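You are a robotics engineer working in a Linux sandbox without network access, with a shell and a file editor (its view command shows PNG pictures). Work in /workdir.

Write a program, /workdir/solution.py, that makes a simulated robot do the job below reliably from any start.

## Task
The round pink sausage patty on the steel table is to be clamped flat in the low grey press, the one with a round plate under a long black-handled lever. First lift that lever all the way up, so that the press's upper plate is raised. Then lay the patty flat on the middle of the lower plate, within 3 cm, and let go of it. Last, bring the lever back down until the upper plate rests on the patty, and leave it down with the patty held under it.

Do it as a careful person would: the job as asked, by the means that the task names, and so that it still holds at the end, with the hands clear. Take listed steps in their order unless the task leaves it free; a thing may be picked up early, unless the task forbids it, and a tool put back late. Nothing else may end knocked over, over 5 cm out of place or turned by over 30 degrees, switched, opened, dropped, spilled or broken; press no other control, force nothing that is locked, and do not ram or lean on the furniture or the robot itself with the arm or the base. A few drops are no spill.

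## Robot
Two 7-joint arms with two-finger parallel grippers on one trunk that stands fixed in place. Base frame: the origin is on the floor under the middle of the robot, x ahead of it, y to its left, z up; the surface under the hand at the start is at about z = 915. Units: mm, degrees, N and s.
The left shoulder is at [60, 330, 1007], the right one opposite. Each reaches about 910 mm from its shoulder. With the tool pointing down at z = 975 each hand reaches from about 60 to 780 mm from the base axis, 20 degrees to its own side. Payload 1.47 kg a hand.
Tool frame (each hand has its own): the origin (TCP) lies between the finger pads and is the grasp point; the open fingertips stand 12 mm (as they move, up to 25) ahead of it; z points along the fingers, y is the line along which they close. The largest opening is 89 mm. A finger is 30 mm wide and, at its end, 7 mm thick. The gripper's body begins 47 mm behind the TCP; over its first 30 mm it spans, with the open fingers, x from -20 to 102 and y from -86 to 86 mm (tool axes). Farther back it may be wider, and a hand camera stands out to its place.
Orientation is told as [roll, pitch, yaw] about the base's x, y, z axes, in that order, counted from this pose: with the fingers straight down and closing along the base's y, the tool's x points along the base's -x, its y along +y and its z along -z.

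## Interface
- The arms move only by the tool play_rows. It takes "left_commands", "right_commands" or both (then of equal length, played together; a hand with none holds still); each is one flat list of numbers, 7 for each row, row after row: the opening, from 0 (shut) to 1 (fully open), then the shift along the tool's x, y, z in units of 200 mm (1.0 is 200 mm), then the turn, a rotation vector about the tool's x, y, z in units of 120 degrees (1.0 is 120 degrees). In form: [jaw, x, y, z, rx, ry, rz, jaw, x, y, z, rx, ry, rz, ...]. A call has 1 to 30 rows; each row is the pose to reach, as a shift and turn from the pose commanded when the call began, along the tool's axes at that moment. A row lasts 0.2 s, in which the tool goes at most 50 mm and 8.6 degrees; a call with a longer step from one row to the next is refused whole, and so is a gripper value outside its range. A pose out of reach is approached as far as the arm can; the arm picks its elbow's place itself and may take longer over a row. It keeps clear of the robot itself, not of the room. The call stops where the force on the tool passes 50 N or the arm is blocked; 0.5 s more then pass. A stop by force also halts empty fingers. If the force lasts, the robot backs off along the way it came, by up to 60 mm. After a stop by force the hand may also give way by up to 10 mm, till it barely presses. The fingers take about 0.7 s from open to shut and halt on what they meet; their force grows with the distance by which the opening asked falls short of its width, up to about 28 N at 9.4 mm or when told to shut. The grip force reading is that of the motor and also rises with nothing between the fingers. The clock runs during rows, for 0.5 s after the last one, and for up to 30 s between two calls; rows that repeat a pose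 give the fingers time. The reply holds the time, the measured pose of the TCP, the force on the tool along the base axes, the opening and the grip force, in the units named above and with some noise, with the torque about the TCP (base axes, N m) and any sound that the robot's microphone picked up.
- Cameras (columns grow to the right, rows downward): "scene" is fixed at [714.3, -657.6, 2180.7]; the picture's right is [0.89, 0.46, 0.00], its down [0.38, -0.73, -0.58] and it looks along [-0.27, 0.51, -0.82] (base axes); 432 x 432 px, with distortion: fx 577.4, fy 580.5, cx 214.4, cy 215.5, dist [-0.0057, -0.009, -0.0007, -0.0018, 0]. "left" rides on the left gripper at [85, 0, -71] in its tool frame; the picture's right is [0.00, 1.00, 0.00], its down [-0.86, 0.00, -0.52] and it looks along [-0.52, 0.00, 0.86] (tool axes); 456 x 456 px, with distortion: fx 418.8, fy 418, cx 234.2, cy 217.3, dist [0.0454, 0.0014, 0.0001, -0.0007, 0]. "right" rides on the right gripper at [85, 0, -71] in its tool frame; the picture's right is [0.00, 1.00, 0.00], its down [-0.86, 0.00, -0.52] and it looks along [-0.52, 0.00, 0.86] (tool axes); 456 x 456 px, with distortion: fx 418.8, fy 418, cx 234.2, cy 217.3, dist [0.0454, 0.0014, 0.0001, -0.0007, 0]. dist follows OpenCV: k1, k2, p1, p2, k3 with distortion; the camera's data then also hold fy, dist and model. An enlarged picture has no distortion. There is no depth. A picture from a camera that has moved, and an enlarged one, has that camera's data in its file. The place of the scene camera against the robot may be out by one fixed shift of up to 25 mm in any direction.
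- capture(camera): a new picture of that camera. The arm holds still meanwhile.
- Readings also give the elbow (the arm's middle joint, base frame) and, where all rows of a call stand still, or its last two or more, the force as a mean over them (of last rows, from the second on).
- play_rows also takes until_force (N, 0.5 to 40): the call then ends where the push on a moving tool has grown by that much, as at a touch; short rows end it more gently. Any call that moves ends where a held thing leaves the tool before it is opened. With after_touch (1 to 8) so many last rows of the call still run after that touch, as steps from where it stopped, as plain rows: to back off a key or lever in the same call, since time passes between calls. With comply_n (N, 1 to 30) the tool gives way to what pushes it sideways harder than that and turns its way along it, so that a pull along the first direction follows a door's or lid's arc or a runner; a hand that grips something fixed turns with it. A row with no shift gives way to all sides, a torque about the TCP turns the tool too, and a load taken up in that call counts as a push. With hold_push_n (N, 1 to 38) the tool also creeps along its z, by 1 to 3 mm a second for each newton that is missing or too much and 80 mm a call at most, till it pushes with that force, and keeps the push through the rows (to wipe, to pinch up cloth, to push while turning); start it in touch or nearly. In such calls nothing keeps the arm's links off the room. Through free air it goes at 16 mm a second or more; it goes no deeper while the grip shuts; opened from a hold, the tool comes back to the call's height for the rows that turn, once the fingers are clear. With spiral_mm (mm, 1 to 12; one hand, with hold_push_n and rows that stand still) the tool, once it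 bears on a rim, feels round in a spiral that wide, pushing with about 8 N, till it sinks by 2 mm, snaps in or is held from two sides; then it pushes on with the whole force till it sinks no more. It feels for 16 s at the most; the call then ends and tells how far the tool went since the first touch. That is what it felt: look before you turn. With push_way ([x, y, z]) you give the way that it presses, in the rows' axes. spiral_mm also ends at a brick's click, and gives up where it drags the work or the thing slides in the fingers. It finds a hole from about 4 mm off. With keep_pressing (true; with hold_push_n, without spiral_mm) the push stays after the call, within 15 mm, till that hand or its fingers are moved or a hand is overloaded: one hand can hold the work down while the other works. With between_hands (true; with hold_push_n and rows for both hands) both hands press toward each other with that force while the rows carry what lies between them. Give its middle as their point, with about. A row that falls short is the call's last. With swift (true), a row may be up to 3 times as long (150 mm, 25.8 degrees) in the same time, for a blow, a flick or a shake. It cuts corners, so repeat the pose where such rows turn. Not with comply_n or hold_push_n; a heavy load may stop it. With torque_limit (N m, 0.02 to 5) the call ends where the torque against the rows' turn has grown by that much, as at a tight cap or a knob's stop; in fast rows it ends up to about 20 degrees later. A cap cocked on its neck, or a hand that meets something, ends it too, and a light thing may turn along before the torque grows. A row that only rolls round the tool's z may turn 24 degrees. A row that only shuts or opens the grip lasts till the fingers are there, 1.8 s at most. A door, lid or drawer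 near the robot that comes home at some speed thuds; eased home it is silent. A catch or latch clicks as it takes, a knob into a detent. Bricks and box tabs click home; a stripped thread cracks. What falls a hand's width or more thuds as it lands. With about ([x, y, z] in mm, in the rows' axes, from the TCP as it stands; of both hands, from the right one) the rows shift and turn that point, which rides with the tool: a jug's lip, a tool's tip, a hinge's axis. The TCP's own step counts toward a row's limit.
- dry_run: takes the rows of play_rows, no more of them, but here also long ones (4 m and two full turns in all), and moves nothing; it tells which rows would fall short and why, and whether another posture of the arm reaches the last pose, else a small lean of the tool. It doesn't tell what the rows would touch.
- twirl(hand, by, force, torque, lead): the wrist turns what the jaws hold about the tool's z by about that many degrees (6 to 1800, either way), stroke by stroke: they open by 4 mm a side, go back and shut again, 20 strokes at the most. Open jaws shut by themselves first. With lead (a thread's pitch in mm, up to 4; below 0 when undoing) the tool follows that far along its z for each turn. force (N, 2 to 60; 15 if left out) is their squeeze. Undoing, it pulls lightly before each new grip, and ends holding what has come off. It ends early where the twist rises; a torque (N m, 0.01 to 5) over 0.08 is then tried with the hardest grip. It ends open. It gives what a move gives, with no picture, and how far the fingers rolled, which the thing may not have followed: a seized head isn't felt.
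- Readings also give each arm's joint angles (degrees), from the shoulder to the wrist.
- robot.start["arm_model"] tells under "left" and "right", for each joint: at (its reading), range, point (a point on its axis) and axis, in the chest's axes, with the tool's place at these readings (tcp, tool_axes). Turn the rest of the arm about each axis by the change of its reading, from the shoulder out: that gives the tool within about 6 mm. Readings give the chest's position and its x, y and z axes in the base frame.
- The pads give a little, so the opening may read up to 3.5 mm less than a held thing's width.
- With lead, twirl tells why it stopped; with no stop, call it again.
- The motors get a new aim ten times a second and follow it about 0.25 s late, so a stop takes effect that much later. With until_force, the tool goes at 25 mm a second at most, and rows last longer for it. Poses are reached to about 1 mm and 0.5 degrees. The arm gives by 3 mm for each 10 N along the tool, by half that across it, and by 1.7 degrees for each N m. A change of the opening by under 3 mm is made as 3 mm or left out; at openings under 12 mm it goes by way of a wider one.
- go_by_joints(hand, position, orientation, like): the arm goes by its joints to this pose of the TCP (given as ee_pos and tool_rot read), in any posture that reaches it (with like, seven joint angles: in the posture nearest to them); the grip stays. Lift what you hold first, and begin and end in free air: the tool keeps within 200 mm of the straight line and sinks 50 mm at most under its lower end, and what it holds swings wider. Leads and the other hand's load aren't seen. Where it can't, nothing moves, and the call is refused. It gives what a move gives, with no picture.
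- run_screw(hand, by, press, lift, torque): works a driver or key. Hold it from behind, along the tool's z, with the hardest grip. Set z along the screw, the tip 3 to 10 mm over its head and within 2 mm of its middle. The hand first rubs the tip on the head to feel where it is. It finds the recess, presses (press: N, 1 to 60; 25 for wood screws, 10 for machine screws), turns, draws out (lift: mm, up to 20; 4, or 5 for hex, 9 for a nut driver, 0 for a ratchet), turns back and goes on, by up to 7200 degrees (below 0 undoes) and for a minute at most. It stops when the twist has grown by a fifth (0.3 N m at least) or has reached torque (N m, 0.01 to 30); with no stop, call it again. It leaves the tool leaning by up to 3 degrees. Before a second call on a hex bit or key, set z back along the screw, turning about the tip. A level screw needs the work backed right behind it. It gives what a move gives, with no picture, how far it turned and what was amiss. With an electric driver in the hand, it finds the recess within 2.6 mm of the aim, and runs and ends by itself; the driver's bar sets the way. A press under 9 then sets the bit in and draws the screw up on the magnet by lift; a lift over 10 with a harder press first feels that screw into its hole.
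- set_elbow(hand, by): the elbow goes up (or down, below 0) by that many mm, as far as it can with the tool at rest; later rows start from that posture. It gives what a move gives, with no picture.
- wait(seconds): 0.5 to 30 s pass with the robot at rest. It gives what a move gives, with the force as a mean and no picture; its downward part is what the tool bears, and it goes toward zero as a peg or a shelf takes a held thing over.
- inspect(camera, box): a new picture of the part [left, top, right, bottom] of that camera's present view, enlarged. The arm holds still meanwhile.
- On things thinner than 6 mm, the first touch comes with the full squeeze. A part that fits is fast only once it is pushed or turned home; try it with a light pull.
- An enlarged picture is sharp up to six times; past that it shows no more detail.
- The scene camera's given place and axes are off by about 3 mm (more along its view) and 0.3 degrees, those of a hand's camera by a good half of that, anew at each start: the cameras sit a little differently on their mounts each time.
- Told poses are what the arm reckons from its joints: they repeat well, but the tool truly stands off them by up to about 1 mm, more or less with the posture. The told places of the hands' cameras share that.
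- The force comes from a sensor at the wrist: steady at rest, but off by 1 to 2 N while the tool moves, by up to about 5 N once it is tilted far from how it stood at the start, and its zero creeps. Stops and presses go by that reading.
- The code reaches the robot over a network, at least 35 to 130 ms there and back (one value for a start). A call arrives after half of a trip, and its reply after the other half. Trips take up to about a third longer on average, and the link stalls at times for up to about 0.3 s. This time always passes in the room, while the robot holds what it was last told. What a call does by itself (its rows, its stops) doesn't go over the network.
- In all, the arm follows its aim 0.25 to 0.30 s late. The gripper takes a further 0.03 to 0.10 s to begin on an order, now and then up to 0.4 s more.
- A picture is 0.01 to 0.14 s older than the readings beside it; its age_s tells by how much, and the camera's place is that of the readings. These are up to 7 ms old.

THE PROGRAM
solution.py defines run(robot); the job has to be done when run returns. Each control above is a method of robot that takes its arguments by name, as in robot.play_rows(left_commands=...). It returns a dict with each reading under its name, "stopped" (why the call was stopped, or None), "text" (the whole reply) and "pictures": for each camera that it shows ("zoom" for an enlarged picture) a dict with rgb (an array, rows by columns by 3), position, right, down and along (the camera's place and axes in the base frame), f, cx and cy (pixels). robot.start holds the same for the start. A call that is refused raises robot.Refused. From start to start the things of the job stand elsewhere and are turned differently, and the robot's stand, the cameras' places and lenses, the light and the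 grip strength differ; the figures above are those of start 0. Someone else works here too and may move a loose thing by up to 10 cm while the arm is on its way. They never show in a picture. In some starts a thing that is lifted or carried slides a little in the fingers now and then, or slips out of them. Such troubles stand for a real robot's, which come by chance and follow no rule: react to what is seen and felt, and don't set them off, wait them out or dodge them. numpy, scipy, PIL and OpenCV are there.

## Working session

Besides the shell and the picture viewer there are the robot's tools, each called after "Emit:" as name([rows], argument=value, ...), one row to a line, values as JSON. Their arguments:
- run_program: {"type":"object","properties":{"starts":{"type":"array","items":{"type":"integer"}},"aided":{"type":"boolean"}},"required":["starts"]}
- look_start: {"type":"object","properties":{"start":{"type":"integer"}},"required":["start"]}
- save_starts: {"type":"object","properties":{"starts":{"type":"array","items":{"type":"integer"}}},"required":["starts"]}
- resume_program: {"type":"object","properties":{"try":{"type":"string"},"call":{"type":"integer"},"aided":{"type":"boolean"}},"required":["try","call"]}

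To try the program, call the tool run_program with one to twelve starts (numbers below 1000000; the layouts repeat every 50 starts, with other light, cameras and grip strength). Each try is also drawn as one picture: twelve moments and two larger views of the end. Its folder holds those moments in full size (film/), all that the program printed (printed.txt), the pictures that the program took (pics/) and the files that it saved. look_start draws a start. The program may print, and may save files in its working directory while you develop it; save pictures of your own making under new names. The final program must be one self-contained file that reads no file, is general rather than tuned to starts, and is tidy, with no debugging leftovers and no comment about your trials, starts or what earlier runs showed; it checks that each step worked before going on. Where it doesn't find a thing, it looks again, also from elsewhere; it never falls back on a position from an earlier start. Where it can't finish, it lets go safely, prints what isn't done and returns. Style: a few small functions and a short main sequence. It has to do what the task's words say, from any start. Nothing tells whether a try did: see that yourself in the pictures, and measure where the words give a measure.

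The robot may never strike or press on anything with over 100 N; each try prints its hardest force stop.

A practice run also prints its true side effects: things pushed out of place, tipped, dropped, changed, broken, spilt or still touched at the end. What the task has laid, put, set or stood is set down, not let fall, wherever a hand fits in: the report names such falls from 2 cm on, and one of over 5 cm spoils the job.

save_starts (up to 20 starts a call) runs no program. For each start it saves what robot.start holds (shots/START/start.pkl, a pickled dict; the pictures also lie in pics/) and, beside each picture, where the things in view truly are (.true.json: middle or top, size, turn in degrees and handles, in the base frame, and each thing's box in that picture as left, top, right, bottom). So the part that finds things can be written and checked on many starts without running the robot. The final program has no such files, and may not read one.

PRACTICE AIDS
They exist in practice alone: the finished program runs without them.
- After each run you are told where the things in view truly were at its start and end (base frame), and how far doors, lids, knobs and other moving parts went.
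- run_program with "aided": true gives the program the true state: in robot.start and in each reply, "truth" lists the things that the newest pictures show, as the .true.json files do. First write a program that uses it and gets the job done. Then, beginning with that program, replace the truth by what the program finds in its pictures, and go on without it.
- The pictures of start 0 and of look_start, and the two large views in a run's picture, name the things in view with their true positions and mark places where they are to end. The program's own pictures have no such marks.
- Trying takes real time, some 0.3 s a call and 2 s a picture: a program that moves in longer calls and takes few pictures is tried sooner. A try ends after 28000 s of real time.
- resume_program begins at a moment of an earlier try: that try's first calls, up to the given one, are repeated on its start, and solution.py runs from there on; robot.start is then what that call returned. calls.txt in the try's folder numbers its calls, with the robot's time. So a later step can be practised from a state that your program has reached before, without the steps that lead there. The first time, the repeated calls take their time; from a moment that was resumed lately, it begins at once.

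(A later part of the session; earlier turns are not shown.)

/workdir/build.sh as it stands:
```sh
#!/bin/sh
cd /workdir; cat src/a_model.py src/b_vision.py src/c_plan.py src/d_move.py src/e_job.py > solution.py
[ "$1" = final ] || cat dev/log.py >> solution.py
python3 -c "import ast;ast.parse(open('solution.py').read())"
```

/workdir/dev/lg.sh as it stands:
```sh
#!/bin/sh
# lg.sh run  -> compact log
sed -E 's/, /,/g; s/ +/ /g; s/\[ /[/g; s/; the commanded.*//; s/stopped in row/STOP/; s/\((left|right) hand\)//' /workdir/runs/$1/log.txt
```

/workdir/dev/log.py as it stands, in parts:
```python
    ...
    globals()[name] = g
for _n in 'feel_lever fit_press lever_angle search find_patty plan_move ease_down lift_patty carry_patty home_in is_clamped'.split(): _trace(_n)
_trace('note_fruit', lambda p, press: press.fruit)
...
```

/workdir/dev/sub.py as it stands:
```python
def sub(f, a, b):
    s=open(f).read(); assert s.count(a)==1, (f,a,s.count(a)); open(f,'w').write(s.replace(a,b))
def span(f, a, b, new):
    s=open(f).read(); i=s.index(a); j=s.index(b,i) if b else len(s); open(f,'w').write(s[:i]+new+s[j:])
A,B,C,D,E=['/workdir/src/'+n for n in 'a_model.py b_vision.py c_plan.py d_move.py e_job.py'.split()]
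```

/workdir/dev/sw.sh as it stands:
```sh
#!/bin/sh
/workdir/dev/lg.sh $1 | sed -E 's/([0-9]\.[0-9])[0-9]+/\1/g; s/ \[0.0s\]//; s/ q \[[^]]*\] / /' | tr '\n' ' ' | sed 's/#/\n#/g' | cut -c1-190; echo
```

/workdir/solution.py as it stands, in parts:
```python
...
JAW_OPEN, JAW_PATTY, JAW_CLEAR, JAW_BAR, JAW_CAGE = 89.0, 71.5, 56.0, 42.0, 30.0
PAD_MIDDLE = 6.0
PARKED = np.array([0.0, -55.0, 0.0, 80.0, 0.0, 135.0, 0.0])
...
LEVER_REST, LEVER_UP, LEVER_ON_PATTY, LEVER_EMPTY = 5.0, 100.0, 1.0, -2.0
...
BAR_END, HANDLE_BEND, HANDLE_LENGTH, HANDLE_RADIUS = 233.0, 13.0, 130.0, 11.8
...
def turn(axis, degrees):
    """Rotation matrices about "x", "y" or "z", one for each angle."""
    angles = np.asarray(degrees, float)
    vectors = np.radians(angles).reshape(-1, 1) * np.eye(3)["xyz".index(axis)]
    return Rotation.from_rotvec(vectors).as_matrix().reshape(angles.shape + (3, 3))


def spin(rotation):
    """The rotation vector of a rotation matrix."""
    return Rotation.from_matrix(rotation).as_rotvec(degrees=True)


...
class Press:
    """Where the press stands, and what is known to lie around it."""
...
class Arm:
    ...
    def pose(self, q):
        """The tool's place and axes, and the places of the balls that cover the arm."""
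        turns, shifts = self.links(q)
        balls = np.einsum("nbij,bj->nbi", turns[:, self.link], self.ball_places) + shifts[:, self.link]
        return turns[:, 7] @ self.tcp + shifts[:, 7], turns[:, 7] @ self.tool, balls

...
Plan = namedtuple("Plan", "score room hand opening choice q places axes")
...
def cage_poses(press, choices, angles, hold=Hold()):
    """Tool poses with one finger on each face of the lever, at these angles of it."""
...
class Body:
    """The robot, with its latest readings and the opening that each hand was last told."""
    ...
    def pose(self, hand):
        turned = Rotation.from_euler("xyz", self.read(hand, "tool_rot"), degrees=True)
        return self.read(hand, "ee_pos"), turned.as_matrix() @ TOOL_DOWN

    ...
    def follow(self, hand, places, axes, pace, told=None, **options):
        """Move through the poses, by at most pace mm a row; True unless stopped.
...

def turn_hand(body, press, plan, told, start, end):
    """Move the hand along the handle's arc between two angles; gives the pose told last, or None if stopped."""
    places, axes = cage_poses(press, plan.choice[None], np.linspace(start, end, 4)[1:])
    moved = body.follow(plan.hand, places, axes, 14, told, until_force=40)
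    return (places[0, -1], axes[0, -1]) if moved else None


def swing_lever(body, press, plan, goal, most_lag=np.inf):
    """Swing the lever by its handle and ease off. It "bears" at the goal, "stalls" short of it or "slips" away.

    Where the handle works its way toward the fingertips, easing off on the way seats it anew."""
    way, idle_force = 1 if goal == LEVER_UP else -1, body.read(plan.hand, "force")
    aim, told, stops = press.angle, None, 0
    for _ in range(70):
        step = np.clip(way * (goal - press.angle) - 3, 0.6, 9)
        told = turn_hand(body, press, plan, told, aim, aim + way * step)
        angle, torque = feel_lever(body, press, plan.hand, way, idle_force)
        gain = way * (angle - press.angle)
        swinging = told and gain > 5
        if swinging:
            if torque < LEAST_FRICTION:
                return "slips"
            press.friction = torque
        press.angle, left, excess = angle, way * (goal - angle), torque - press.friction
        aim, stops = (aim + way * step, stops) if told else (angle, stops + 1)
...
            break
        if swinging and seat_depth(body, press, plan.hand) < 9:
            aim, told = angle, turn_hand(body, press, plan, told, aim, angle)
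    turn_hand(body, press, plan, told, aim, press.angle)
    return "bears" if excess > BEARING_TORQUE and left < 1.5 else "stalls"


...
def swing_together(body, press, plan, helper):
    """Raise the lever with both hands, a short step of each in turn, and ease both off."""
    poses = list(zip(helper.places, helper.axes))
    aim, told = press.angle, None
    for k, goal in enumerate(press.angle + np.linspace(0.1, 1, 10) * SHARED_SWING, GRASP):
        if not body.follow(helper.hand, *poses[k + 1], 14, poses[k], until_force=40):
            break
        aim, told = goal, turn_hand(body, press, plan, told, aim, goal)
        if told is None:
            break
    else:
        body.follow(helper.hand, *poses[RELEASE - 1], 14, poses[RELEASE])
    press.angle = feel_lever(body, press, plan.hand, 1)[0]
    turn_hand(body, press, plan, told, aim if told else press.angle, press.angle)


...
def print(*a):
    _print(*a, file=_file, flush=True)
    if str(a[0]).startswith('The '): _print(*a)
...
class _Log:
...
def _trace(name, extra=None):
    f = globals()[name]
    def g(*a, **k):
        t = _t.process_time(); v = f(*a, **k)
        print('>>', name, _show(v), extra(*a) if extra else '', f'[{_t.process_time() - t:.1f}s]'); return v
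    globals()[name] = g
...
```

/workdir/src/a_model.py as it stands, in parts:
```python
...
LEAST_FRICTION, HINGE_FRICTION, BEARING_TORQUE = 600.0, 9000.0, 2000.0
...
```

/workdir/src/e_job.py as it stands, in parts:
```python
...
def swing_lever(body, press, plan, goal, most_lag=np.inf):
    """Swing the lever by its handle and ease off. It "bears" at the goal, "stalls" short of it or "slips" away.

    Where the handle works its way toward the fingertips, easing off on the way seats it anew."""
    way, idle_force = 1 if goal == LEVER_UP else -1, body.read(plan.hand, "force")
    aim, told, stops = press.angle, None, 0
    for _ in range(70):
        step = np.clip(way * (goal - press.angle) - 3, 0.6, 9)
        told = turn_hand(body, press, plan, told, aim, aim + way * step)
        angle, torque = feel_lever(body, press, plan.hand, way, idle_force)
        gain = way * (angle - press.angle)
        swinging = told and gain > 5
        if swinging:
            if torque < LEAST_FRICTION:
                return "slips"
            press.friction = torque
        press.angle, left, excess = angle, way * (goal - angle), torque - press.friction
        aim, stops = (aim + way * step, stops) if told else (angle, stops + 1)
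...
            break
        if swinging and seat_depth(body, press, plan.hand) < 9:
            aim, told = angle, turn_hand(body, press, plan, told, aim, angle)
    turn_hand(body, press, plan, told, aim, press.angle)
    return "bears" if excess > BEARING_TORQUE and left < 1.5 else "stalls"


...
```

```bash
cd /workdir && cat dev/lag.py; cat dev/e9.py; dev/lg.sh 028_start207 | grep -E "^#(69|7[0-2]|9[4-8]|11[89]) |search Plan left" | tail -22 | cut -c1-170; for r in 022_start123 023_start123 024_start107; do echo $r; dev/sw.sh $r | grep -E "feel_lever" | head -8 | cut -c1-150; done
```

```text
import sys,re,numpy as np
for run in sys.argv[1:]:
    L=open(f'/workdir/runs/{run}/log.txt').read().splitlines()
    ang=5.0; goal=100; aim=ang; out=[]; stop=False
    for l in L:
        if l.startswith('#'): stop='stopped' in l
        m=re.match(r'>> feel_lever \(([-\d.e]+), ([-\d.e]+)\)',l)
        if m:
            way=1 if goal==100 else -1
            step=np.clip(way*(goal-ang)-3,0.6,9)
            a,t=float(m[1]),float(m[2]); aim+=way*step
            out.append(f"{a:.0f}:{way*(aim-a):.1f}{'S' if stop else ''}"); ang=a
            if stop: aim=a
        if l.startswith('>> work_lever'):
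            print(run,goal,l[14:19],' '.join(out)); out=[]
            if 'True' in l: goal=1 if goal==100 else 100
            aim=ang

_trace('seat_depth')
def run(robot):
    robot=_Log(robot)
    body=Body(robot); body.jaw['left']=30
    if body.pose('left')[0][1]>150:
        press=Press(587.8,216,3.4); choice=np.array([6,48,44,84,44,98,87])/100
    else:
        press=Press(610.4,67.2,357.4); choice=np.array([6,43,0,86,24,100,75])/100
    plan=Plan(0,0,'left',56,choice,None,None,None)
    p,a=cage_poses(press,choice[None],np.array([5.]))
    print('nominal',p[0,0],body.pose('left')[0],spin(a[0,0].T@body.pose('left')[1]))
    print('bears',swing_lever(body,press,plan,LEVER_UP))
    body.let_go(press,'left',JAW_CLEAR)
    body.park(press)
>> search Plan left score 0.18 room 0.36 choice [16. 19. 0. 86. 29. 100. 78.] q [59. 73. -83. 94. 155. 76. -40.] [4.8s]
>> search Plan left score 0.18 room 0.36 choice [1. 20. 0. 86. 29. 100. 80.] q [59. 73. -83. 94. 154. 76. -40.] [4.7s]
#69 go_b dq1 160.6 r [184.9,-218.3,1351.0] [-3.9,22.8,-146.6] F [0.3,0.1,0.7] op 42.4 0.0 q [-1 -48 4 89 21 119 -19] 
#70 go_b dq0 161.8 r [80.3,-331.0,1354.6] [-0.2,20.3,180.0] F [-0.2,0.1,0.1] op 42.4 0.0 q [0 -55 0 80 0 135 0] 
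#71 play n3 163.9 l [797.6,70.5,1135.7] [80.0,59.8,-162.3] F [22.8,1.7,-13.5] op 35.9 12.0 q [47 64 -82 75 148 89 -61] 
#72 play n3 166.1 l [757.0,65.7,1176.1] [75.6,68.5,-171.6] F [-2.1,0.4,0.8] op 30.0 0.0 q [51 61 -87 80 146 97 -67] 
>> search Plan left score 0.40 room 0.60 choice [45. 32. 100. 100. 60. 99. 82.] q [38. 36. -43. 92. 148. 73. -92.] [0.7s]
>> search Plan left score 0.42 room 0.68 choice [4. 7. 100. 100. 59. 100. 100.] q [-27. 35. 46. 89. 125. 43. -119.] [3.1s]
>> search Plan left score 0.42 room 0.68 choice [0. 3. 100. 95. 67. 100. 100.] q [-28. 35. 48. 89. 124. 42. -120.] [4.6s]
#94 go_b dq2 215.3 l [786.7,120.4,1162.2] [117.4,54.0,-111.5] F [-2.3,-0.4,0.3] op 56.1 0.1 q [-27 35 46 89 125 43 -120] 
#95 play n6 219.5 l [848.8,59.5,1184.8] [116.8,54.0,-112.0] F [-2.3,-0.2,0.3] op 56.1 0.1 q [-8 48 41 61 116 30 -112] 
#96 play n3 221.1 l [845.7,56.1,1187.8] [117.5,54.0,-112.3] F [-8.7,-0.9,1.3] op 23.5 20.7 q [-8 48 41 61 115 31 -112] 
#97 play n3 222.9 l [845.7,56.1,1187.8] [117.5,54.1,-112.3] F [-2.3,-0.3,0.4] op 30.4 0.0 q [-8 48 41 61 116 31 -112] 
#98 play n6 225.4 l [818.0,77.9,1215.4] [127.0,58.8,-103.5] F [-2.2,8.4,-0.6] op 31.3 2.7 q [-15 41 42 72 120 36 -120] 
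>> search Plan left score 0.40 room 0.66 choice [36. 13. 92. 95. 65. 100. 100.] q [-30. 36. 51. 90. 123. 41. -121.] [0.7s]
>> search Plan left score 0.42 room 0.68 choice [12. 9. 100. 96. 65. 100. 99.] q [-27. 35. 47. 89. 124. 42. -120.] [3.3s]
>> search Plan left score 0.42 room 0.67 choice [45. 3. 100. 100. 59. 100. 97.] q [44. 35. -48. 94. 149. 69. -94.] [5.1s]
#118 play n3 287.3 l [846.3,56.2,1187.6] [117.5,54.1,-112.1] F [-1.9,-0.3,0.0] op 30.4 0.0 q [-8 48 40 61 116 31 -111] 
#119 play n6 290.0 l [811.3,59.4,1218.8] [127.7,58.1,-104.4] F [-1.7,-2.8,0.3] op 30.0 0.0 q [-14 40 42 72 120 37 -119] 
>> search Plan left score 0.40 room 0.62 choice [45. 26. 97. 100. 60. 100. 93.] q [-22. 33. 39. 90. 126. 47. -116.] [0.7s]
>> search Plan left score 0.42 room 0.68 choice [3. 12. 100. 100. 59. 100. 100.] q [-27. 35. 46. 89. 125. 43. -119.] [3.3s]
>> search Plan left score 0.42 room 0.68 choice [40. 42. 100. 100. 59. 100. 100.] q [-27. 35. 46. 89. 125. 43. -119.] [4.8s]
022_start123
#1 play n3 62.5 l [870.2,238.1,1006.6] [77.9,33.8,-137.6] F [4.5,-0.2,-11.2] op 32.0 5.2  >> feel_lever (5.0,3414.5)  aim 8 off 1.2 F tool [-3.7 -10.2
#2 play n3 64.3 l [868.3,241.7,1010.6] [78.1,35.0,-138.2] F [8.5,2.8,-22.8] op 33.3 10.8  >> feel_lever (5.4,7014.7)  aim 11 off 4.9 F tool [-6.4 -22.
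#3 play n3 65.6 l [865.9,245.0,1014.3] [78.0,37.0,-139.1] F [11.4,5.2,-23.9] op 33.6 11.9  >> feel_lever (5.8,7534.0)  aim 14 off 8.3 F tool [-4.9 -25
#4 play n3 67.4 l [862.2,249.8,1017.1] [78.1,39.5,-139.5] F [2.7,1.7,-2.6] op 30.1 1.3 STOP 3 : the arm was blocked (hand on something outside) >> fee
#5 play n6 70.5 l [853.6,249.9,1048.8] [81.0,42.0,-139.3] F [6.0,12.9,-26.0] op 34.9 14.8  >> feel_lever (12.5,7937.0)  aim 20 off 13.7 F tool [-7.8 -
#6 play n3 71.8 l [848.2,250.2,1066.6] [82.8,44.1,-139.2] F [10.1,12.6,-25.1] op 34.9 14.2  >> feel_lever (16.2,8082.8)  aim 23 off 14.3 F tool [-6.1 
#7 play n3 73.1 l [842.3,249.8,1081.4] [84.4,46.6,-139.3] F [13.9,13.0,-23.8] op 34.9 15.3  >> feel_lever (19.5,8175.5)  aim 26 off 14.2 F tool [-4.3 
#8 play n3 74.4 l [835.2,249.7,1096.8] [86.1,48.6,-139.0] F [17.3,13.2,-21.7] op 34.9 14.4  >> feel_lever (22.8,8129.1)  aim 29 off 14.4 F tool [-2. -
023_start123
#1 play n6 63.7 l [865.3,245.7,1013.9] [78.3,37.0,-138.8] F [13.2,5.6,-24.4] op 34.9 12.9  >> feel_lever (5.6,7768.6) >> drift 3.9 
#2 play n6 66.2 l [849.7,247.5,1065.6] [83.0,43.6,-138.8] F [10.3,10.9,-24.7] op 35.2 14.3  >> feel_lever (16.2,7947.5) >> drift 6.5 
#3 play n6 68.8 l [830.1,246.4,1109.5] [86.5,51.0,-138.7] F [17.9,17.5,-20.2] op 35.8 16.5  >> feel_lever (25.7,7930.2) >> drift 6.4 
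#4 play n6 72.4 l [802.2,244.9,1150.4] [90.9,58.0,-137.3] F [18.8,23.0,-15.0] op 35.8 16.9  >> feel_lever (35.5,7170.6) >> drift 6.4 
#5 play n6 74.9 l [769.4,242.9,1184.1] [95.5,65.7,-135.3] F [22.6,26.7,-11.9] op 36.8 18.6  >> feel_lever (44.8,7633.9) >> drift 6.2 
#6 play n6 77.4 l [731.1,241.0,1212.8] [102.3,73.1,-130.9] F [24.0,28.0,-7.6] op 37.1 19.1  >> feel_lever (54.2,7566.6) >> drift 6.4 
#7 play n6 79.9 l [689.0,238.8,1234.7] [117.4,80.2,-117.6] F [24.0,30.0,-3.3] op 37.1 19.3  >> feel_lever (63.5,7351.8) >> drift 6.6 
#8 play n6 82.5 l [643.7,237.0,1249.3] [165.5,85.0,-70.8] F [22.5,33.1,-0.1] op 37.1 19.8  >> feel_lever (72.8,6982.7) >> drift 7.4 
024_start107
#1 play n3 80.7 l [861.7,69.6,1017.7] [79.4,37.5,-145.4] F [5.8,4.1,-18.0] op 33.5 9.6  >> feel_lever (8.5,4999.5) >> drift 4.5 
#2 play n4 82.9 l [851.1,71.3,1058.9] [81.5,43.7,-149.0] F [11.7,8.4,-15.4] op 33.8 10.3  >> feel_lever (17.7,4959.3) >> drift 5.4 
#3 play n4 85.2 l [834.3,73.0,1097.6] [82.7,50.4,-153.2] F [16.0,12.1,-12.9] op 34.9 12.5  >> feel_lever (26.7,5139.0) >> drift 6.0 
#4 play n4 87.5 l [811.8,74.7,1132.6] [81.7,57.3,-157.9] F [18.0,17.3,-10.0] op 35.3 13.6  >> feel_lever (35.6,5108.5) >> drift 6.5 
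#5 play n4 89.8 l [782.2,77.4,1165.7] [77.6,64.5,-165.6] F [19.2,21.5,-4.8] op 35.6 14.2  >> feel_lever (45.0,4677.4) >> drift 7.7 
#6 play n3 92.0 l [749.3,80.9,1192.0] [67.2,71.6,-178.5] F [18.6,24.0,-1.8] op 35.6 14.3  >> feel_lever (53.8,4416.5) >> drift 9.6 
#7 play n3 94.3 l [712.2,84.4,1213.7] [43.6,77.3,156.2] F [19.8,27.2,2.5] op 36.0 16.0  >> feel_lever (62.7,4530.3) >> drift 11.4 
#8 play n3 97.1 l [672.7,89.3,1230.1] [0.9,78.2,113.6] F [3.0,2.7,-1.5] op 31.3 2.3 STOP 3 : the arm was blocked (hand on something outside) >> feel_l
```

```bash
cd /workdir/dev && lg=./lg.sh; $lg 028_start207 | grep fit_press; cat > ed5.py <<'E'
from sub import *
span(E,'def turn_hand','def swing_lever','''def turn_hand(body, press, plan, told, start, end, push=0):
    """Move the hand along the handle's arc between two angles; gives the pose told last, or None if stopped.

    Pushing up (1) or down (-1) with a finger that slopes off the handle, it also leans toward the lever."""
    places, axes = (part[0] for part in cage_poses(press, plan.choice[None], np.linspace(start, end, 4)[1:]))
    ahead = axes[-1, :, 2] @ press.axes @ turn("y", -end - HANDLE_BEND)
    slope = max(0, -push * ahead[2]) / ahead[1]
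    places = places + LEAN_IN * slope * press.axes[:, 1]
    moved = body.follow(plan.hand, places, axes, 14, told, until_force=40)
    return (places[-1], axes[-1]) if moved else None


''')
sub(E,'told = turn_hand(body, press, plan, told, aim, aim + way * step)','told = turn_hand(body, press, plan, told, aim, aim + way * step, way)')
sub(E,'turn_hand(body, press, plan, told, aim, goal)','turn_hand(body, press, plan, told, aim, goal, 1)')
sub(A,'PAD_MIDDLE = 6.0','PAD_MIDDLE, LEAN_IN = 6.0, 22.0')
E
python3 ed5.py; cat > e10.py <<'E'

_trace('seat_depth')
def run(robot):
    robot=_Log(robot)
    body=Body(robot); body.jaw['left']=30
    press=Press(610.0,66,357.6)
    if body.pose('left')[0][2]>1160: choice=np.array([0,3,100,95,67,100,100])/100; press.angle=39
    else: choice=np.array([1,20,0,86,29,100,80])/100; press.angle=35.8
    plan=Plan(0,0,'left',56,choice,None,None,None)
    p,a=cage_poses(press,choice[None],np.array([press.angle]))
    print('nominal',p[0,0],body.pose('left')[0],spin(a[0,0].T@body.pose('left')[1]))
    print('bears',swing_lever(body,press,plan,LEVER_UP))
E
cd ..; ./build.sh; cat dev/e10.py >> solution.py; grep -n -E "^ *(69|70|71|96|97|98)\b" runs/028_start207/calls.txt | cut -c1-150; head -3 runs/028_start207/calls.txt | cut -c1-150
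```

```text
>> fit_press Press [615.9 68.4 357. ] fruit [] [0.7s]
>> fit_press Press [610.8 66.3 357.4] fruit [] [0.2s]
>> fit_press Press [615.9 68.3 357. ] fruit [] [0.2s]
69:69 160.6 s go_by_joints
70:70 161.8 s go_by_joints
71:71 163.9 s play_rows
96:96 222.9 s play_rows
97:97 225.4 s play_rows
98:98 227.5 s play_rows
1 0.1 s capture
2 5.2 s go_by_joints
3 6.4 s go_by_joints
```

```bash
cd /workdir && sed -i 's/Press(610.0,66,357.6)/Press(610.8,66.3,357.4)/' solution.py dev/e10.py; dev/lg.sh 028_start157 | grep -E "work_lever|lever_angle|plan_move|lift_patty|is_clamped|find_patty|STOP" | cut -c1-170; echo;  dev/lg.sh 028_start123 | grep -E "work_lever|lever_angle|plan_move|lift_patty|is_clamped|STOP" | cut -c1-170
```

```text
>> find_patty [503.1 -336.4 915. ] [0.1s]
>> work_lever True angle 100.3 [61.8s]
>> lever_angle 100.5 [0.0s]
>> find_patty [503.1 -336.4 915. ] [0.1s]
>> plan_move (carry_task,[688.3 61.8 930. ],Plan right score 0.35 room 0.65 choice [91. 0. 95. 18. 28. 30. 99. 86.] q [-34. -55. 48. 162. 41. 25. -1.]) [8.1s]
>> find_patty [506.8 -335.1 915. ] [0.1s]
>> find_patty [507.3 -334.1 915. ] [0.1s]
>> lift_patty True [0.0s]
#119 play n9 249.1 r [697.2,49.5,956.2] [0.3,43.3,-83.7] F [-0.6,0.6,0.6] op 74.5 8.4 q [20 52 0 53 46 70 -91] STOP 9 : the force on the tool changed by as much as was as
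>> find_patty [698.1 53.9 930. ] [0.1s]
#157 play n3 336.2 l [894.9,44.2,967.1] [72.1,23.1,-145.5] F [-1.3,0.6,2.5] op 30.8 1.4 q [22 70 -25 38 107 40 -28] STOP 3 : the arm was blocked (hand on something outsid
#171 play n3 353.5 l [896.7,50.3,971.0] [73.4,23.9,-144.3] F [-1.7,-1.1,2.9] op 30.4 2.0 q [21 69 -22 40 107 39 -31] STOP 3 : the arm was blocked (hand on something outsi
#185 play n3 371.1 l [896.1,50.4,970.8] [73.6,23.7,-144.4] F [-2.7,-0.4,4.2] op 30.4 2.4 q [21 69 -20 40 106 39 -32] STOP 3 : the arm was blocked (hand on something outsi
#198 play n3 387.4 l [897.0,50.9,971.3] [73.6,24.1,-144.5] F [-2.2,0.4,3.3] op 30.4 2.1 q [20 69 -19 39 104 38 -32] STOP 3 : the arm was blocked (hand on something outsid
#214 play n3 407.1 l [896.8,49.8,970.3] [73.4,23.5,-144.1] F [-3.0,-0.3,4.3] op 30.8 2.4 q [20 69 -17 39 103 37 -31] STOP 3 : the arm was blocked (hand on something outsi
#227 play n3 423.2 l [897.0,52.3,971.5] [73.8,23.9,-144.2] F [-3.0,-0.3,4.7] op 30.8 2.7 q [19 68 -16 39 102 37 -32] STOP 3 : the arm was blocked (hand on something outsi
#241 play n3 440.1 l [896.7,51.1,970.8] [73.3,23.9,-144.4] F [-2.7,-0.1,4.8] op 31.2 2.6 q [19 68 -14 39 100 37 -32] STOP 3 : the arm was blocked (hand on something outsi
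#254 play n3 455.8 l [897.3,52.6,971.7] [73.4,24.1,-144.4] F [-2.7,-0.5,4.2] op 30.8 2.3 q [18 68 -13 39 99 36 -32] STOP 3 : the arm was blocked (hand on something outsid
>> work_lever False angle 0.1 [21.5s]
>> lever_angle 0.5 [0.0s]
>> work_lever True angle -0.1 [38.2s]
>> lever_angle 0.5 [0.0s]
>> find_patty None [0.0s]
>> is_clamped True [0.0s]

>> work_lever True angle 100.4 [30.5s]
>> lever_angle 100.5 [0.0s]
>> plan_move (carry_task,[507.5 380.6 915. ],Plan left score 0.50 room 1.00 choice [82. 98. 51. 86. 52. 15. 0. 82.] q [62. 30. 2. 76. -35. 70. 88.]) [24.0s]
>> lift_patty True [0.0s]
#115 play n30 257.3 l [513.3,2.1,981.8] [-0.2,33.1,-165.1] F [0.3,-0.6,0.1] op 70.4 0.1 q [46 6 -2 115 -39 48 83] STOP 12 : the held thing left the tool
>> plan_move (carry_task,[507.5 380.6 915. ],Plan left score 0.38 room 1.00 choice [80. 6. 59. 82. 39. 86. 42. 100.] q [-28. 36. 96. 112. -69. 76. 93.]) [17.2s]
#129 play n6 300.3 l [512.6,-27.8,981.4] [0.1,30.8,-174.3] F [-0.1,-0.5,0.1] op 72.0 0.1 q [-24 36 86 110 -71 70 91] STOP 6 : the held thing left the tool
>> lift_patty False [0.0s]
>> plan_move (slide_task,[550.7 33.3 915. ],Plan right score 0.96 room 1.00 choice [47. 13.] q [33. 17. 0. 83. -0. 82. 1.]) [64.1s]
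#147 play n18 364.1 r [517.3,-26.5,954.1] [0.2,-2.4,-147.2] F [0.2,-0.5,1.0] op 30.4 0.0 q [32 18 2 96 -1 69 1] STOP 18 : the force on the tool changed by as much as was 
>> plan_move (carry_task,[507.5 380.6 915. ],Plan left score 0.62 room 1.00 choice [83. 98. 68. 61. 34. 100. 35. 43.] q [-46. -25. 82. 122. -3. 38. 54.]) [16.4s]
>> lift_patty True [0.0s]
#166 play n20 423.8 l [507.5,378.9,941.6] [0.4,34.6,-122.2] F [0.2,-0.3,0.7] op 73.9 6.6 q [-65 -29 66 143 -6 31 66] STOP 20 : the force on the tool changed by as much as
>> plan_move (carry_task,[667.7 220.2 930. ],Plan left score 0.74 room 0.81 choice [42. 20. 48. 0. 59. 60. 43. 56.] q [-77. 2. 67. 107. 4. 78. 47.]) [5.2s]
>> lift_patty True [0.0s]
#186 play n8 468.9 l [669.1,220.7,953.2] [0.1,-7.8,-127.5] F [0.1,-0.3,0.3] op 74.2 8.5 q [-21 42 46 71 -22 81 74] STOP 8 : the force on the tool changed by as much as wa
#222 play n3 546.5 l [915.2,232.3,981.4] [79.3,21.1,-136.8] F [-1.9,-1.1,3.2] op 30.4 1.2 q [0 62 -4 48 100 45 -41] STOP 3 : the arm was blocked (hand on something outsid
>> work_lever True angle 0.2 [6.7s]
>> lever_angle 1.5 [0.0s]
>> is_clamped True [0.0s]
```

Emit:
resume_program(try="028_start207", call=96)

```text
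start 207: the program ran to its end; ended at 253 s after 16 calls; force stops 0; side effects: none; picture: runs/029_start207/film.png
truly, at the start (base frame, mm): tortilla press lever middle [770.0, 58.0, 978.0], turned to 95.0 degrees (shut 0.0, open 102.0); sausage patty middle [507.0, -333.0, 921.0], turned 130.0 degrees; citrus press lever middle [558.0, -353.0, 1294.0], turned to -0.0 degrees (shut 0.0, open 110.0); can of tomato soup middle [352.0, 380.0, 971.0], turned 86.0 degrees; can of tomato soup middle [354.0, 477.0, 971.0], turned 88.0 degrees; dough ball middle [358.0, -124.0, 939.0], turned 88.0 degrees; dough ball middle [361.0, -44.0, 939.0], turned 88.0 degrees; dough ball middle [365.0, 36.0, 939.0], turned 88.0 degrees; small cookie sheet middle [361.0, -44.0, 927.0], turned 88.0 degrees
truly, at the end (base frame, mm): tortilla press lever middle [576.0, 67.0, 1124.0], turned to -0.0 degrees (shut 0.0, open 102.0); sausage patty middle [507.0, -333.0, 921.0], turned 130.0 degrees; tortilla press plate top [686.0, 62.0, 930.0], turned 88.0 degrees; dough ball middle [365.0, 36.0, 939.0], turned 88.0 degrees; dough ball middle [361.0, -44.0, 939.0], turned 88.0 degrees; small cookie sheet middle [361.0, -44.0, 927.0], turned 88.0 degrees; dough ball middle [358.0, -124.0, 939.0], turned 88.0 degrees; citrus press lever middle [558.0, -353.0, 1294.0], turned to -0.0 degrees (shut 0.0, open 110.0)
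truly, parts that move: tortilla press lever turns from 0 (shut) to 102 (open) degrees: 95 at the start, -0 to 95 on the way, -0 at the end; citrus press lever turns from 0 (shut) to 110 (open) degrees: -0 at the start, -0 to -0 on the way, -0 at the end; rolling pin drawer slides from 0 (shut) to 338 (open) mm: 0 at the start, 0 to 0 on the way, 0 at the end
```

```bash
cd /workdir; dev/sw.sh 029_start207 | cut -c1-170; dev/sw.sh 028_start157 | grep -v go_b | awk -F'[# ]' '($2>143 && $2<173) || $2>272' | sed -E 's/>> search.*//; s/ play / /' | cut -c1-150
```

```text
nominal [849.1 59.3 1185.8] [845.8 56. 1187.9] [-0.4 -0.5 0.1] 
#1 play n6 225.6 l [824.8,61.7,1202.4] [124.9,57.9,-105.1] F [17.7,4.0,-10.1] op 34.4 10.3  >> feel_lever (43.2,6924.0) 
#2 play n6 228.3 l [783.5,65.2,1234.4] [138.7,61.1,-94.1] F [18.6,4.1,-7.2] op 34.4 10.7  >> feel_lever (52.3,6887.5) >> seat_depth 17.1 
#3 play n6 230.9 l [737.3,68.7,1259.9] [155.1,62.7,-80.4] F [19.0,5.5,-5.0] op 34.9 9.8  >> feel_lever (61.4,6907.7) >> seat_depth 15.8 
#4 play n6 233.6 l [687.8,71.7,1277.7] [172.6,62.6,-64.8] F [18.9,6.0,-1.4] op 34.9 10.9  >> feel_lever (70.6,6703.1) >> seat_depth 14.9 
#5 play n6 236.2 l [636.7,74.5,1287.1] [-171.3,60.6,-50.2] F [18.5,7.9,2.7] op 34.9 11.0  >> feel_lever (79.7,6544.0) >> seat_depth 14.2 
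#6 play n6 238.8 l [584.2,77.5,1288.3] [-158.2,56.4,-38.6] F [17.9,8.5,5.8] op 35.3 11.7  >> feel_lever (88.8,6582.8) >> seat_depth 13.5 
#7 play n6 241.3 l [537.1,80.3,1282.1] [-148.8,51.6,-29.9] F [16.5,12.0,9.4] op 35.7 11.8  >> feel_lever (96.9,6489.2) >> seat_depth 12.5 
#8 play n3 242.4 l [534.6,80.5,1281.6] [-148.0,51.1,-29.4] F [14.6,13.4,10.1] op 35.7 12.5  >> feel_lever (97.4,5914.5) 
#9 play n3 243.6 l [531.0,80.3,1280.8] [-148.1,51.0,-29.1] F [16.2,12.8,9.4] op 35.7 12.6  >> feel_lever (98.0,6412.8) 
#10 play n3 244.9 l [527.7,80.8,1280.4] [-147.2,50.7,-28.4] F [14.6,13.4,9.2] op 35.7 11.8  >> feel_lever (98.6,5894.2) 
#11 play n3 246.1 l [524.6,81.0,1279.1] [-146.3,50.0,-27.8] F [15.7,13.4,9.3] op 35.7 12.9  >> feel_lever (99.2,6268.9) 
#12 play n3 247.3 l [520.7,80.9,1278.2] [-146.3,49.6,-27.4] F [15.5,13.2,10.2] op 35.7 12.8  >> feel_lever (99.9,6304.5) 
#13 play n3 248.4 l [517.4,81.2,1277.6] [-145.6,49.5,-27.0] F [15.7,13.1,10.4] op 35.7 12.9  >> feel_lever (100.4,6412.6) 
#14 play n3 249.6 l [514.4,81.4,1276.5] [-144.8,48.9,-26.0] F [15.5,13.6,10.3] op 35.7 12.8  >> feel_lever (101.0,6345.4) 
#15 play n3 251.3 l [513.2,81.0,1276.4] [-145.0,48.9,-26.2] F [22.7,11.1,12.6] op 36.8 15.2  >> feel_lever (101.1,8917.8) 
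#16 play n4 253.3 l [526.4,76.1,1278.4] [-146.3,51.8,-30.3] F [-2.9,-0.8,-0.2] op 30.4 0.0  bears bears 

#144 n6 316.6 l [846.8,50.6,1128.4] [99.4,48.3,-135.6] F [-18.3,-1.1,11.4] op 33.8 10.8  >> feel_lever (33.7,5681.5) 
#145 n6 318.9 l [868.2,49.2,1092.2] [91.9,42.3,-139.5] F [-15.4,-1.2,14.7] op 34.6 10.8  >> feel_lever (25.5,5675.1) 
#146 n6 321.4 l [884.4,48.4,1051.9] [84.7,35.9,-142.4] F [-8.3,-3.1,17.9] op 33.8 10.7  >> feel_lever (16.9,5463.4) 
#147 n6 323.8 l [893.9,47.1,1010.7] [78.2,29.8,-144.1] F [1.0,-5.1,20.9] op 33.8 10.6  >> feel_lever (8.8,5605.4) 
#148 n3 325.3 l [895.2,46.1,986.8] [75.2,26.5,-144.6] F [-1.0,-5.0,21.2] op 33.8 10.5  >> feel_lever (4.2,5752.8) 
#149 n3 326.4 l [895.5,46.3,983.3] [74.8,26.1,-144.7] F [1.7,-5.6,21.1] op 33.8 11.1  >> feel_lever (3.5,5664.3) 
#150 n3 327.6 l [895.2,46.2,981.0] [74.4,25.8,-144.8] F [1.5,-5.6,21.4] op 33.8 10.6  >> feel_lever (3.1,5746.3) 
#151 n3 328.8 l [895.1,46.1,978.0] [74.0,25.4,-144.9] F [3.9,-6.5,21.2] op 33.8 10.7  >> feel_lever (2.5,5643.1) 
#152 n3 329.9 l [894.9,45.8,974.9] [73.6,25.1,-144.9] F [3.7,-6.4,21.5] op 33.8 10.2  >> feel_lever (2.0,5728.8) 
#153 n3 331.1 l [894.8,45.9,972.4] [72.9,24.5,-145.1] F [3.8,-7.5,21.4] op 34.6 11.1  >> feel_lever (1.6,5705.7) 
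#154 n3 332.2 l [894.7,46.0,969.7] [72.5,24.1,-145.2] F [4.0,-7.5,21.6] op 34.6 10.9  >> feel_lever (1.0,5767.6) 
#155 n3 333.4 l [894.9,45.8,967.8] [72.6,23.5,-145.1] F [4.0,-7.1,22.7] op 34.6 12.0  >> feel_lever (0.6,6082.9) 
#156 n3 334.6 l [894.9,46.0,966.3] [72.4,23.4,-145.2] F [3.2,-6.5,23.7] op 35.0 11.9  >> feel_lever (0.4,6378.3) 
#157 n3 336.2 l [894.9,44.2,967.1] [72.1,23.1,-145.5] F [-1.3,0.6,2.5] op 30.8 1.4 STOP 3 : the arm was blocked (hand on something outside) >> feel_le
#158 n4 337.9 l [896.5,57.1,976.0] [75.5,27.2,-144.2] F [0.8,-1.7,2.8] op 30.8 2.3  >> feel_lever (0.5,559.2) 
#159 n3 339.1 l [896.4,57.1,975.8] [75.3,27.0,-144.0] F [-2.3,-0.9,4.1] op 31.2 2.0  >> feel_lever (0.5,978.0) 
#160 n3 340.3 l [896.5,57.2,975.6] [75.3,26.9,-144.3] F [-2.4,-0.5,6.4] op 31.5 3.3  >> feel_lever (0.5,1652.4) 
#161 n3 341.4 l [896.7,56.9,975.3] [75.1,26.5,-144.0] F [-3.6,0.1,8.6] op 31.9 4.3  >> feel_lever (0.4,2309.9) 
#162 n3 342.6 l [896.8,56.7,974.9] [75.3,26.3,-143.7] F [-4.2,0.5,10.8] op 32.3 5.6  >> feel_lever (0.4,2958.7) 
#163 n3 343.8 l [896.6,56.3,974.5] [75.0,26.0,-144.2] F [-4.0,0.3,13.0] op 32.7 6.7  >> feel_lever (0.4,3590.8) 
#164 n3 344.9 l [896.9,55.5,973.5] [74.6,25.7,-144.2] F [-5.0,0.1,15.0] op 33.1 8.2  >> feel_lever (0.4,4175.0) 
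#165 n3 346.1 l [896.9,55.4,973.1] [74.7,25.5,-144.0] F [-1.2,-0.7,16.7] op 33.1 8.8  >> feel_lever (0.3,4628.1) 
#166 n3 347.2 l [896.6,55.0,973.1] [74.2,25.3,-144.0] F [-2.7,-0.3,18.7] op 32.7 9.3  >> feel_lever (0.3,5214.7) 
#167 n3 348.4 l [896.9,54.7,972.3] [74.4,25.1,-143.9] F [-3.5,-0.6,20.9] op 33.1 10.5  >> feel_lever (0.2,5859.6) 
#168 n3 349.6 l [896.5,54.0,971.8] [73.8,24.6,-144.1] F [-4.1,-0.4,22.0] op 33.1 10.8  >> feel_lever (0.2,6160.7) 
#169 n3 350.7 l [896.6,53.6,971.0] [73.7,24.3,-144.2] F [-0.1,-1.8,24.3] op 33.4 11.0  >> feel_lever (0.1,6781.8) 
#170 n3 351.9 l [896.2,52.4,969.6] [73.4,23.8,-144.4] F [-1.5,-2.5,25.4] op 33.8 12.5  >> feel_lever (0.0,7071.2) 
#171 n3 353.5 l [896.7,50.3,971.0] [73.4,23.9,-144.3] F [-1.7,-1.1,2.9] op 30.4 2.0 STOP 3 : the arm was blocked (hand on something outside) >> feel_l
#172 n3 354.9 l [896.5,56.2,975.4] [75.4,27.2,-144.1] F [0.1,-1.3,3.2] op 30.4 2.5  >> feel_lever (0.4,683.0) 
#273 n3 522.8 l [866.2,56.9,970.0] [73.3,30.1,-143.7] F [0.7,1.1,0.8] op 30.4 0.1  >> feel_lever (0.8,157.9) 
#274 n3 524.0 l [866.3,56.3,968.1] [72.5,30.3,-143.6] F [0.7,0.0,2.6] op 30.8 1.5  >> feel_lever (0.5,626.1) 
#275 n3 525.1 l [866.2,56.3,967.8] [72.4,30.2,-143.7] F [0.2,0.0,4.8] op 31.2 2.0  >> feel_lever (0.5,1201.4) 
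#276 n3 526.3 l [865.8,55.7,967.2] [72.2,29.9,-143.6] F [-0.6,0.0,7.5] op 31.5 4.1  >> feel_lever (0.5,1900.5) 
#277 n3 527.4 l [865.5,55.4,966.4] [72.1,29.8,-143.3] F [-0.6,-0.3,9.1] op 31.9 3.9  >> feel_lever (0.4,2309.1) 
#278 n3 528.6 l [865.5,55.4,966.0] [72.1,29.7,-143.0] F [-0.1,-0.5,11.2] op 31.9 4.9  >> feel_lever (0.3,2850.6) 
#279 n3 529.8 l [865.4,54.4,965.3] [71.8,29.3,-142.9] F [-0.5,-1.1,13.3] op 32.3 6.2  >> feel_lever (0.4,3379.5) 
#280 n3 530.9 l [865.0,53.6,964.3] [71.0,29.3,-142.9] F [-1.4,-1.2,15.7] op 32.7 7.4  >> feel_lever (0.3,3979.1) 
#281 n3 532.6 l [864.8,53.2,963.6] [70.9,29.1,-142.8] F [-1.5,-1.4,17.7] op 33.1 8.1  >> feel_lever (0.3,4479.4) 
#282 n3 533.8 l [864.7,53.1,963.1] [70.7,29.0,-142.8] F [-1.6,-1.8,19.9] op 33.4 9.1  >> feel_lever (0.3,5036.7) 
#283 n3 534.9 l [864.5,53.1,962.4] [70.4,28.6,-142.7] F [2.0,-2.7,22.0] op 33.8 10.3  >> feel_lever (0.2,5563.9) 
#284 n3 536.1 l [864.5,53.3,962.0] [69.9,28.8,-142.7] F [1.8,-2.5,23.8] op 34.6 11.3  >> feel_lever (0.1,6029.1) 
#285 n3 537.2 l [864.6,53.4,961.7] [69.8,28.7,-142.6] F [1.8,-2.6,27.2] op 35.0 12.4  >> feel_lever (0.1,6904.0) 
#286 n3 538.4 l [864.3,53.2,961.0] [69.4,28.3,-142.8] F [1.3,-2.7,28.9] op 35.3 13.4  >> feel_lever (0.0,7323.5) 
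#287 n3 539.5 l [864.1,53.1,960.1] [69.2,28.0,-142.9] F [1.1,-2.5,31.0] op 35.7 14.6  >> feel_lever (-0.0,7849.7) 
#288 n3 542.4 l [865.2,56.1,969.6] [73.0,30.5,-143.8] F [0.7,1.2,0.3] op 30.4 0.1  
#289 n3 544.0 l [865.2,56.1,969.6] [73.0,30.5,-143.8] F [0.9,1.1,0.4] op 56.2 0.1  
#290 n6 548.0 l [806.7,114.9,991.9] [73.1,30.5,-143.8] F [1.1,1.4,0.3] op 56.2 0.1  
#299 capture {'camera': 'scene'} >> lever_angle 0.5 
#300 capture {'camera': 'scene'}  disc [703.6 47.3 930. ] 0.1 >> find_patty None >> is_clamped True 
```

```bash
cd /workdir/dev && cat > ed6.py <<'E'
from sub import *
sub(E,'''        if excess > BEARING_TORQUE * (1 if left < 1.5 else 3) or left < -5 or step - gain > most_lag or stops > 3:
''','''        bears = left < 1.5 and excess > BEARING_TORQUE if told else left < 0
        if bears or excess > 3 * BEARING_TORQUE or left < -5 or step - gain > most_lag or stops > 3:
''')
sub(E,'return "bears" if excess > BEARING_TORQUE and left < 1.5 else "stalls"','return "bears" if bears else "stalls"')
E
python3 ed6.py; cd ..; sed -i "s/for _n in 'feel_lever /for _n in 'seat_depth swing_lever feel_lever /" dev/log.py; ./build.sh
```

```text
(no output)
```

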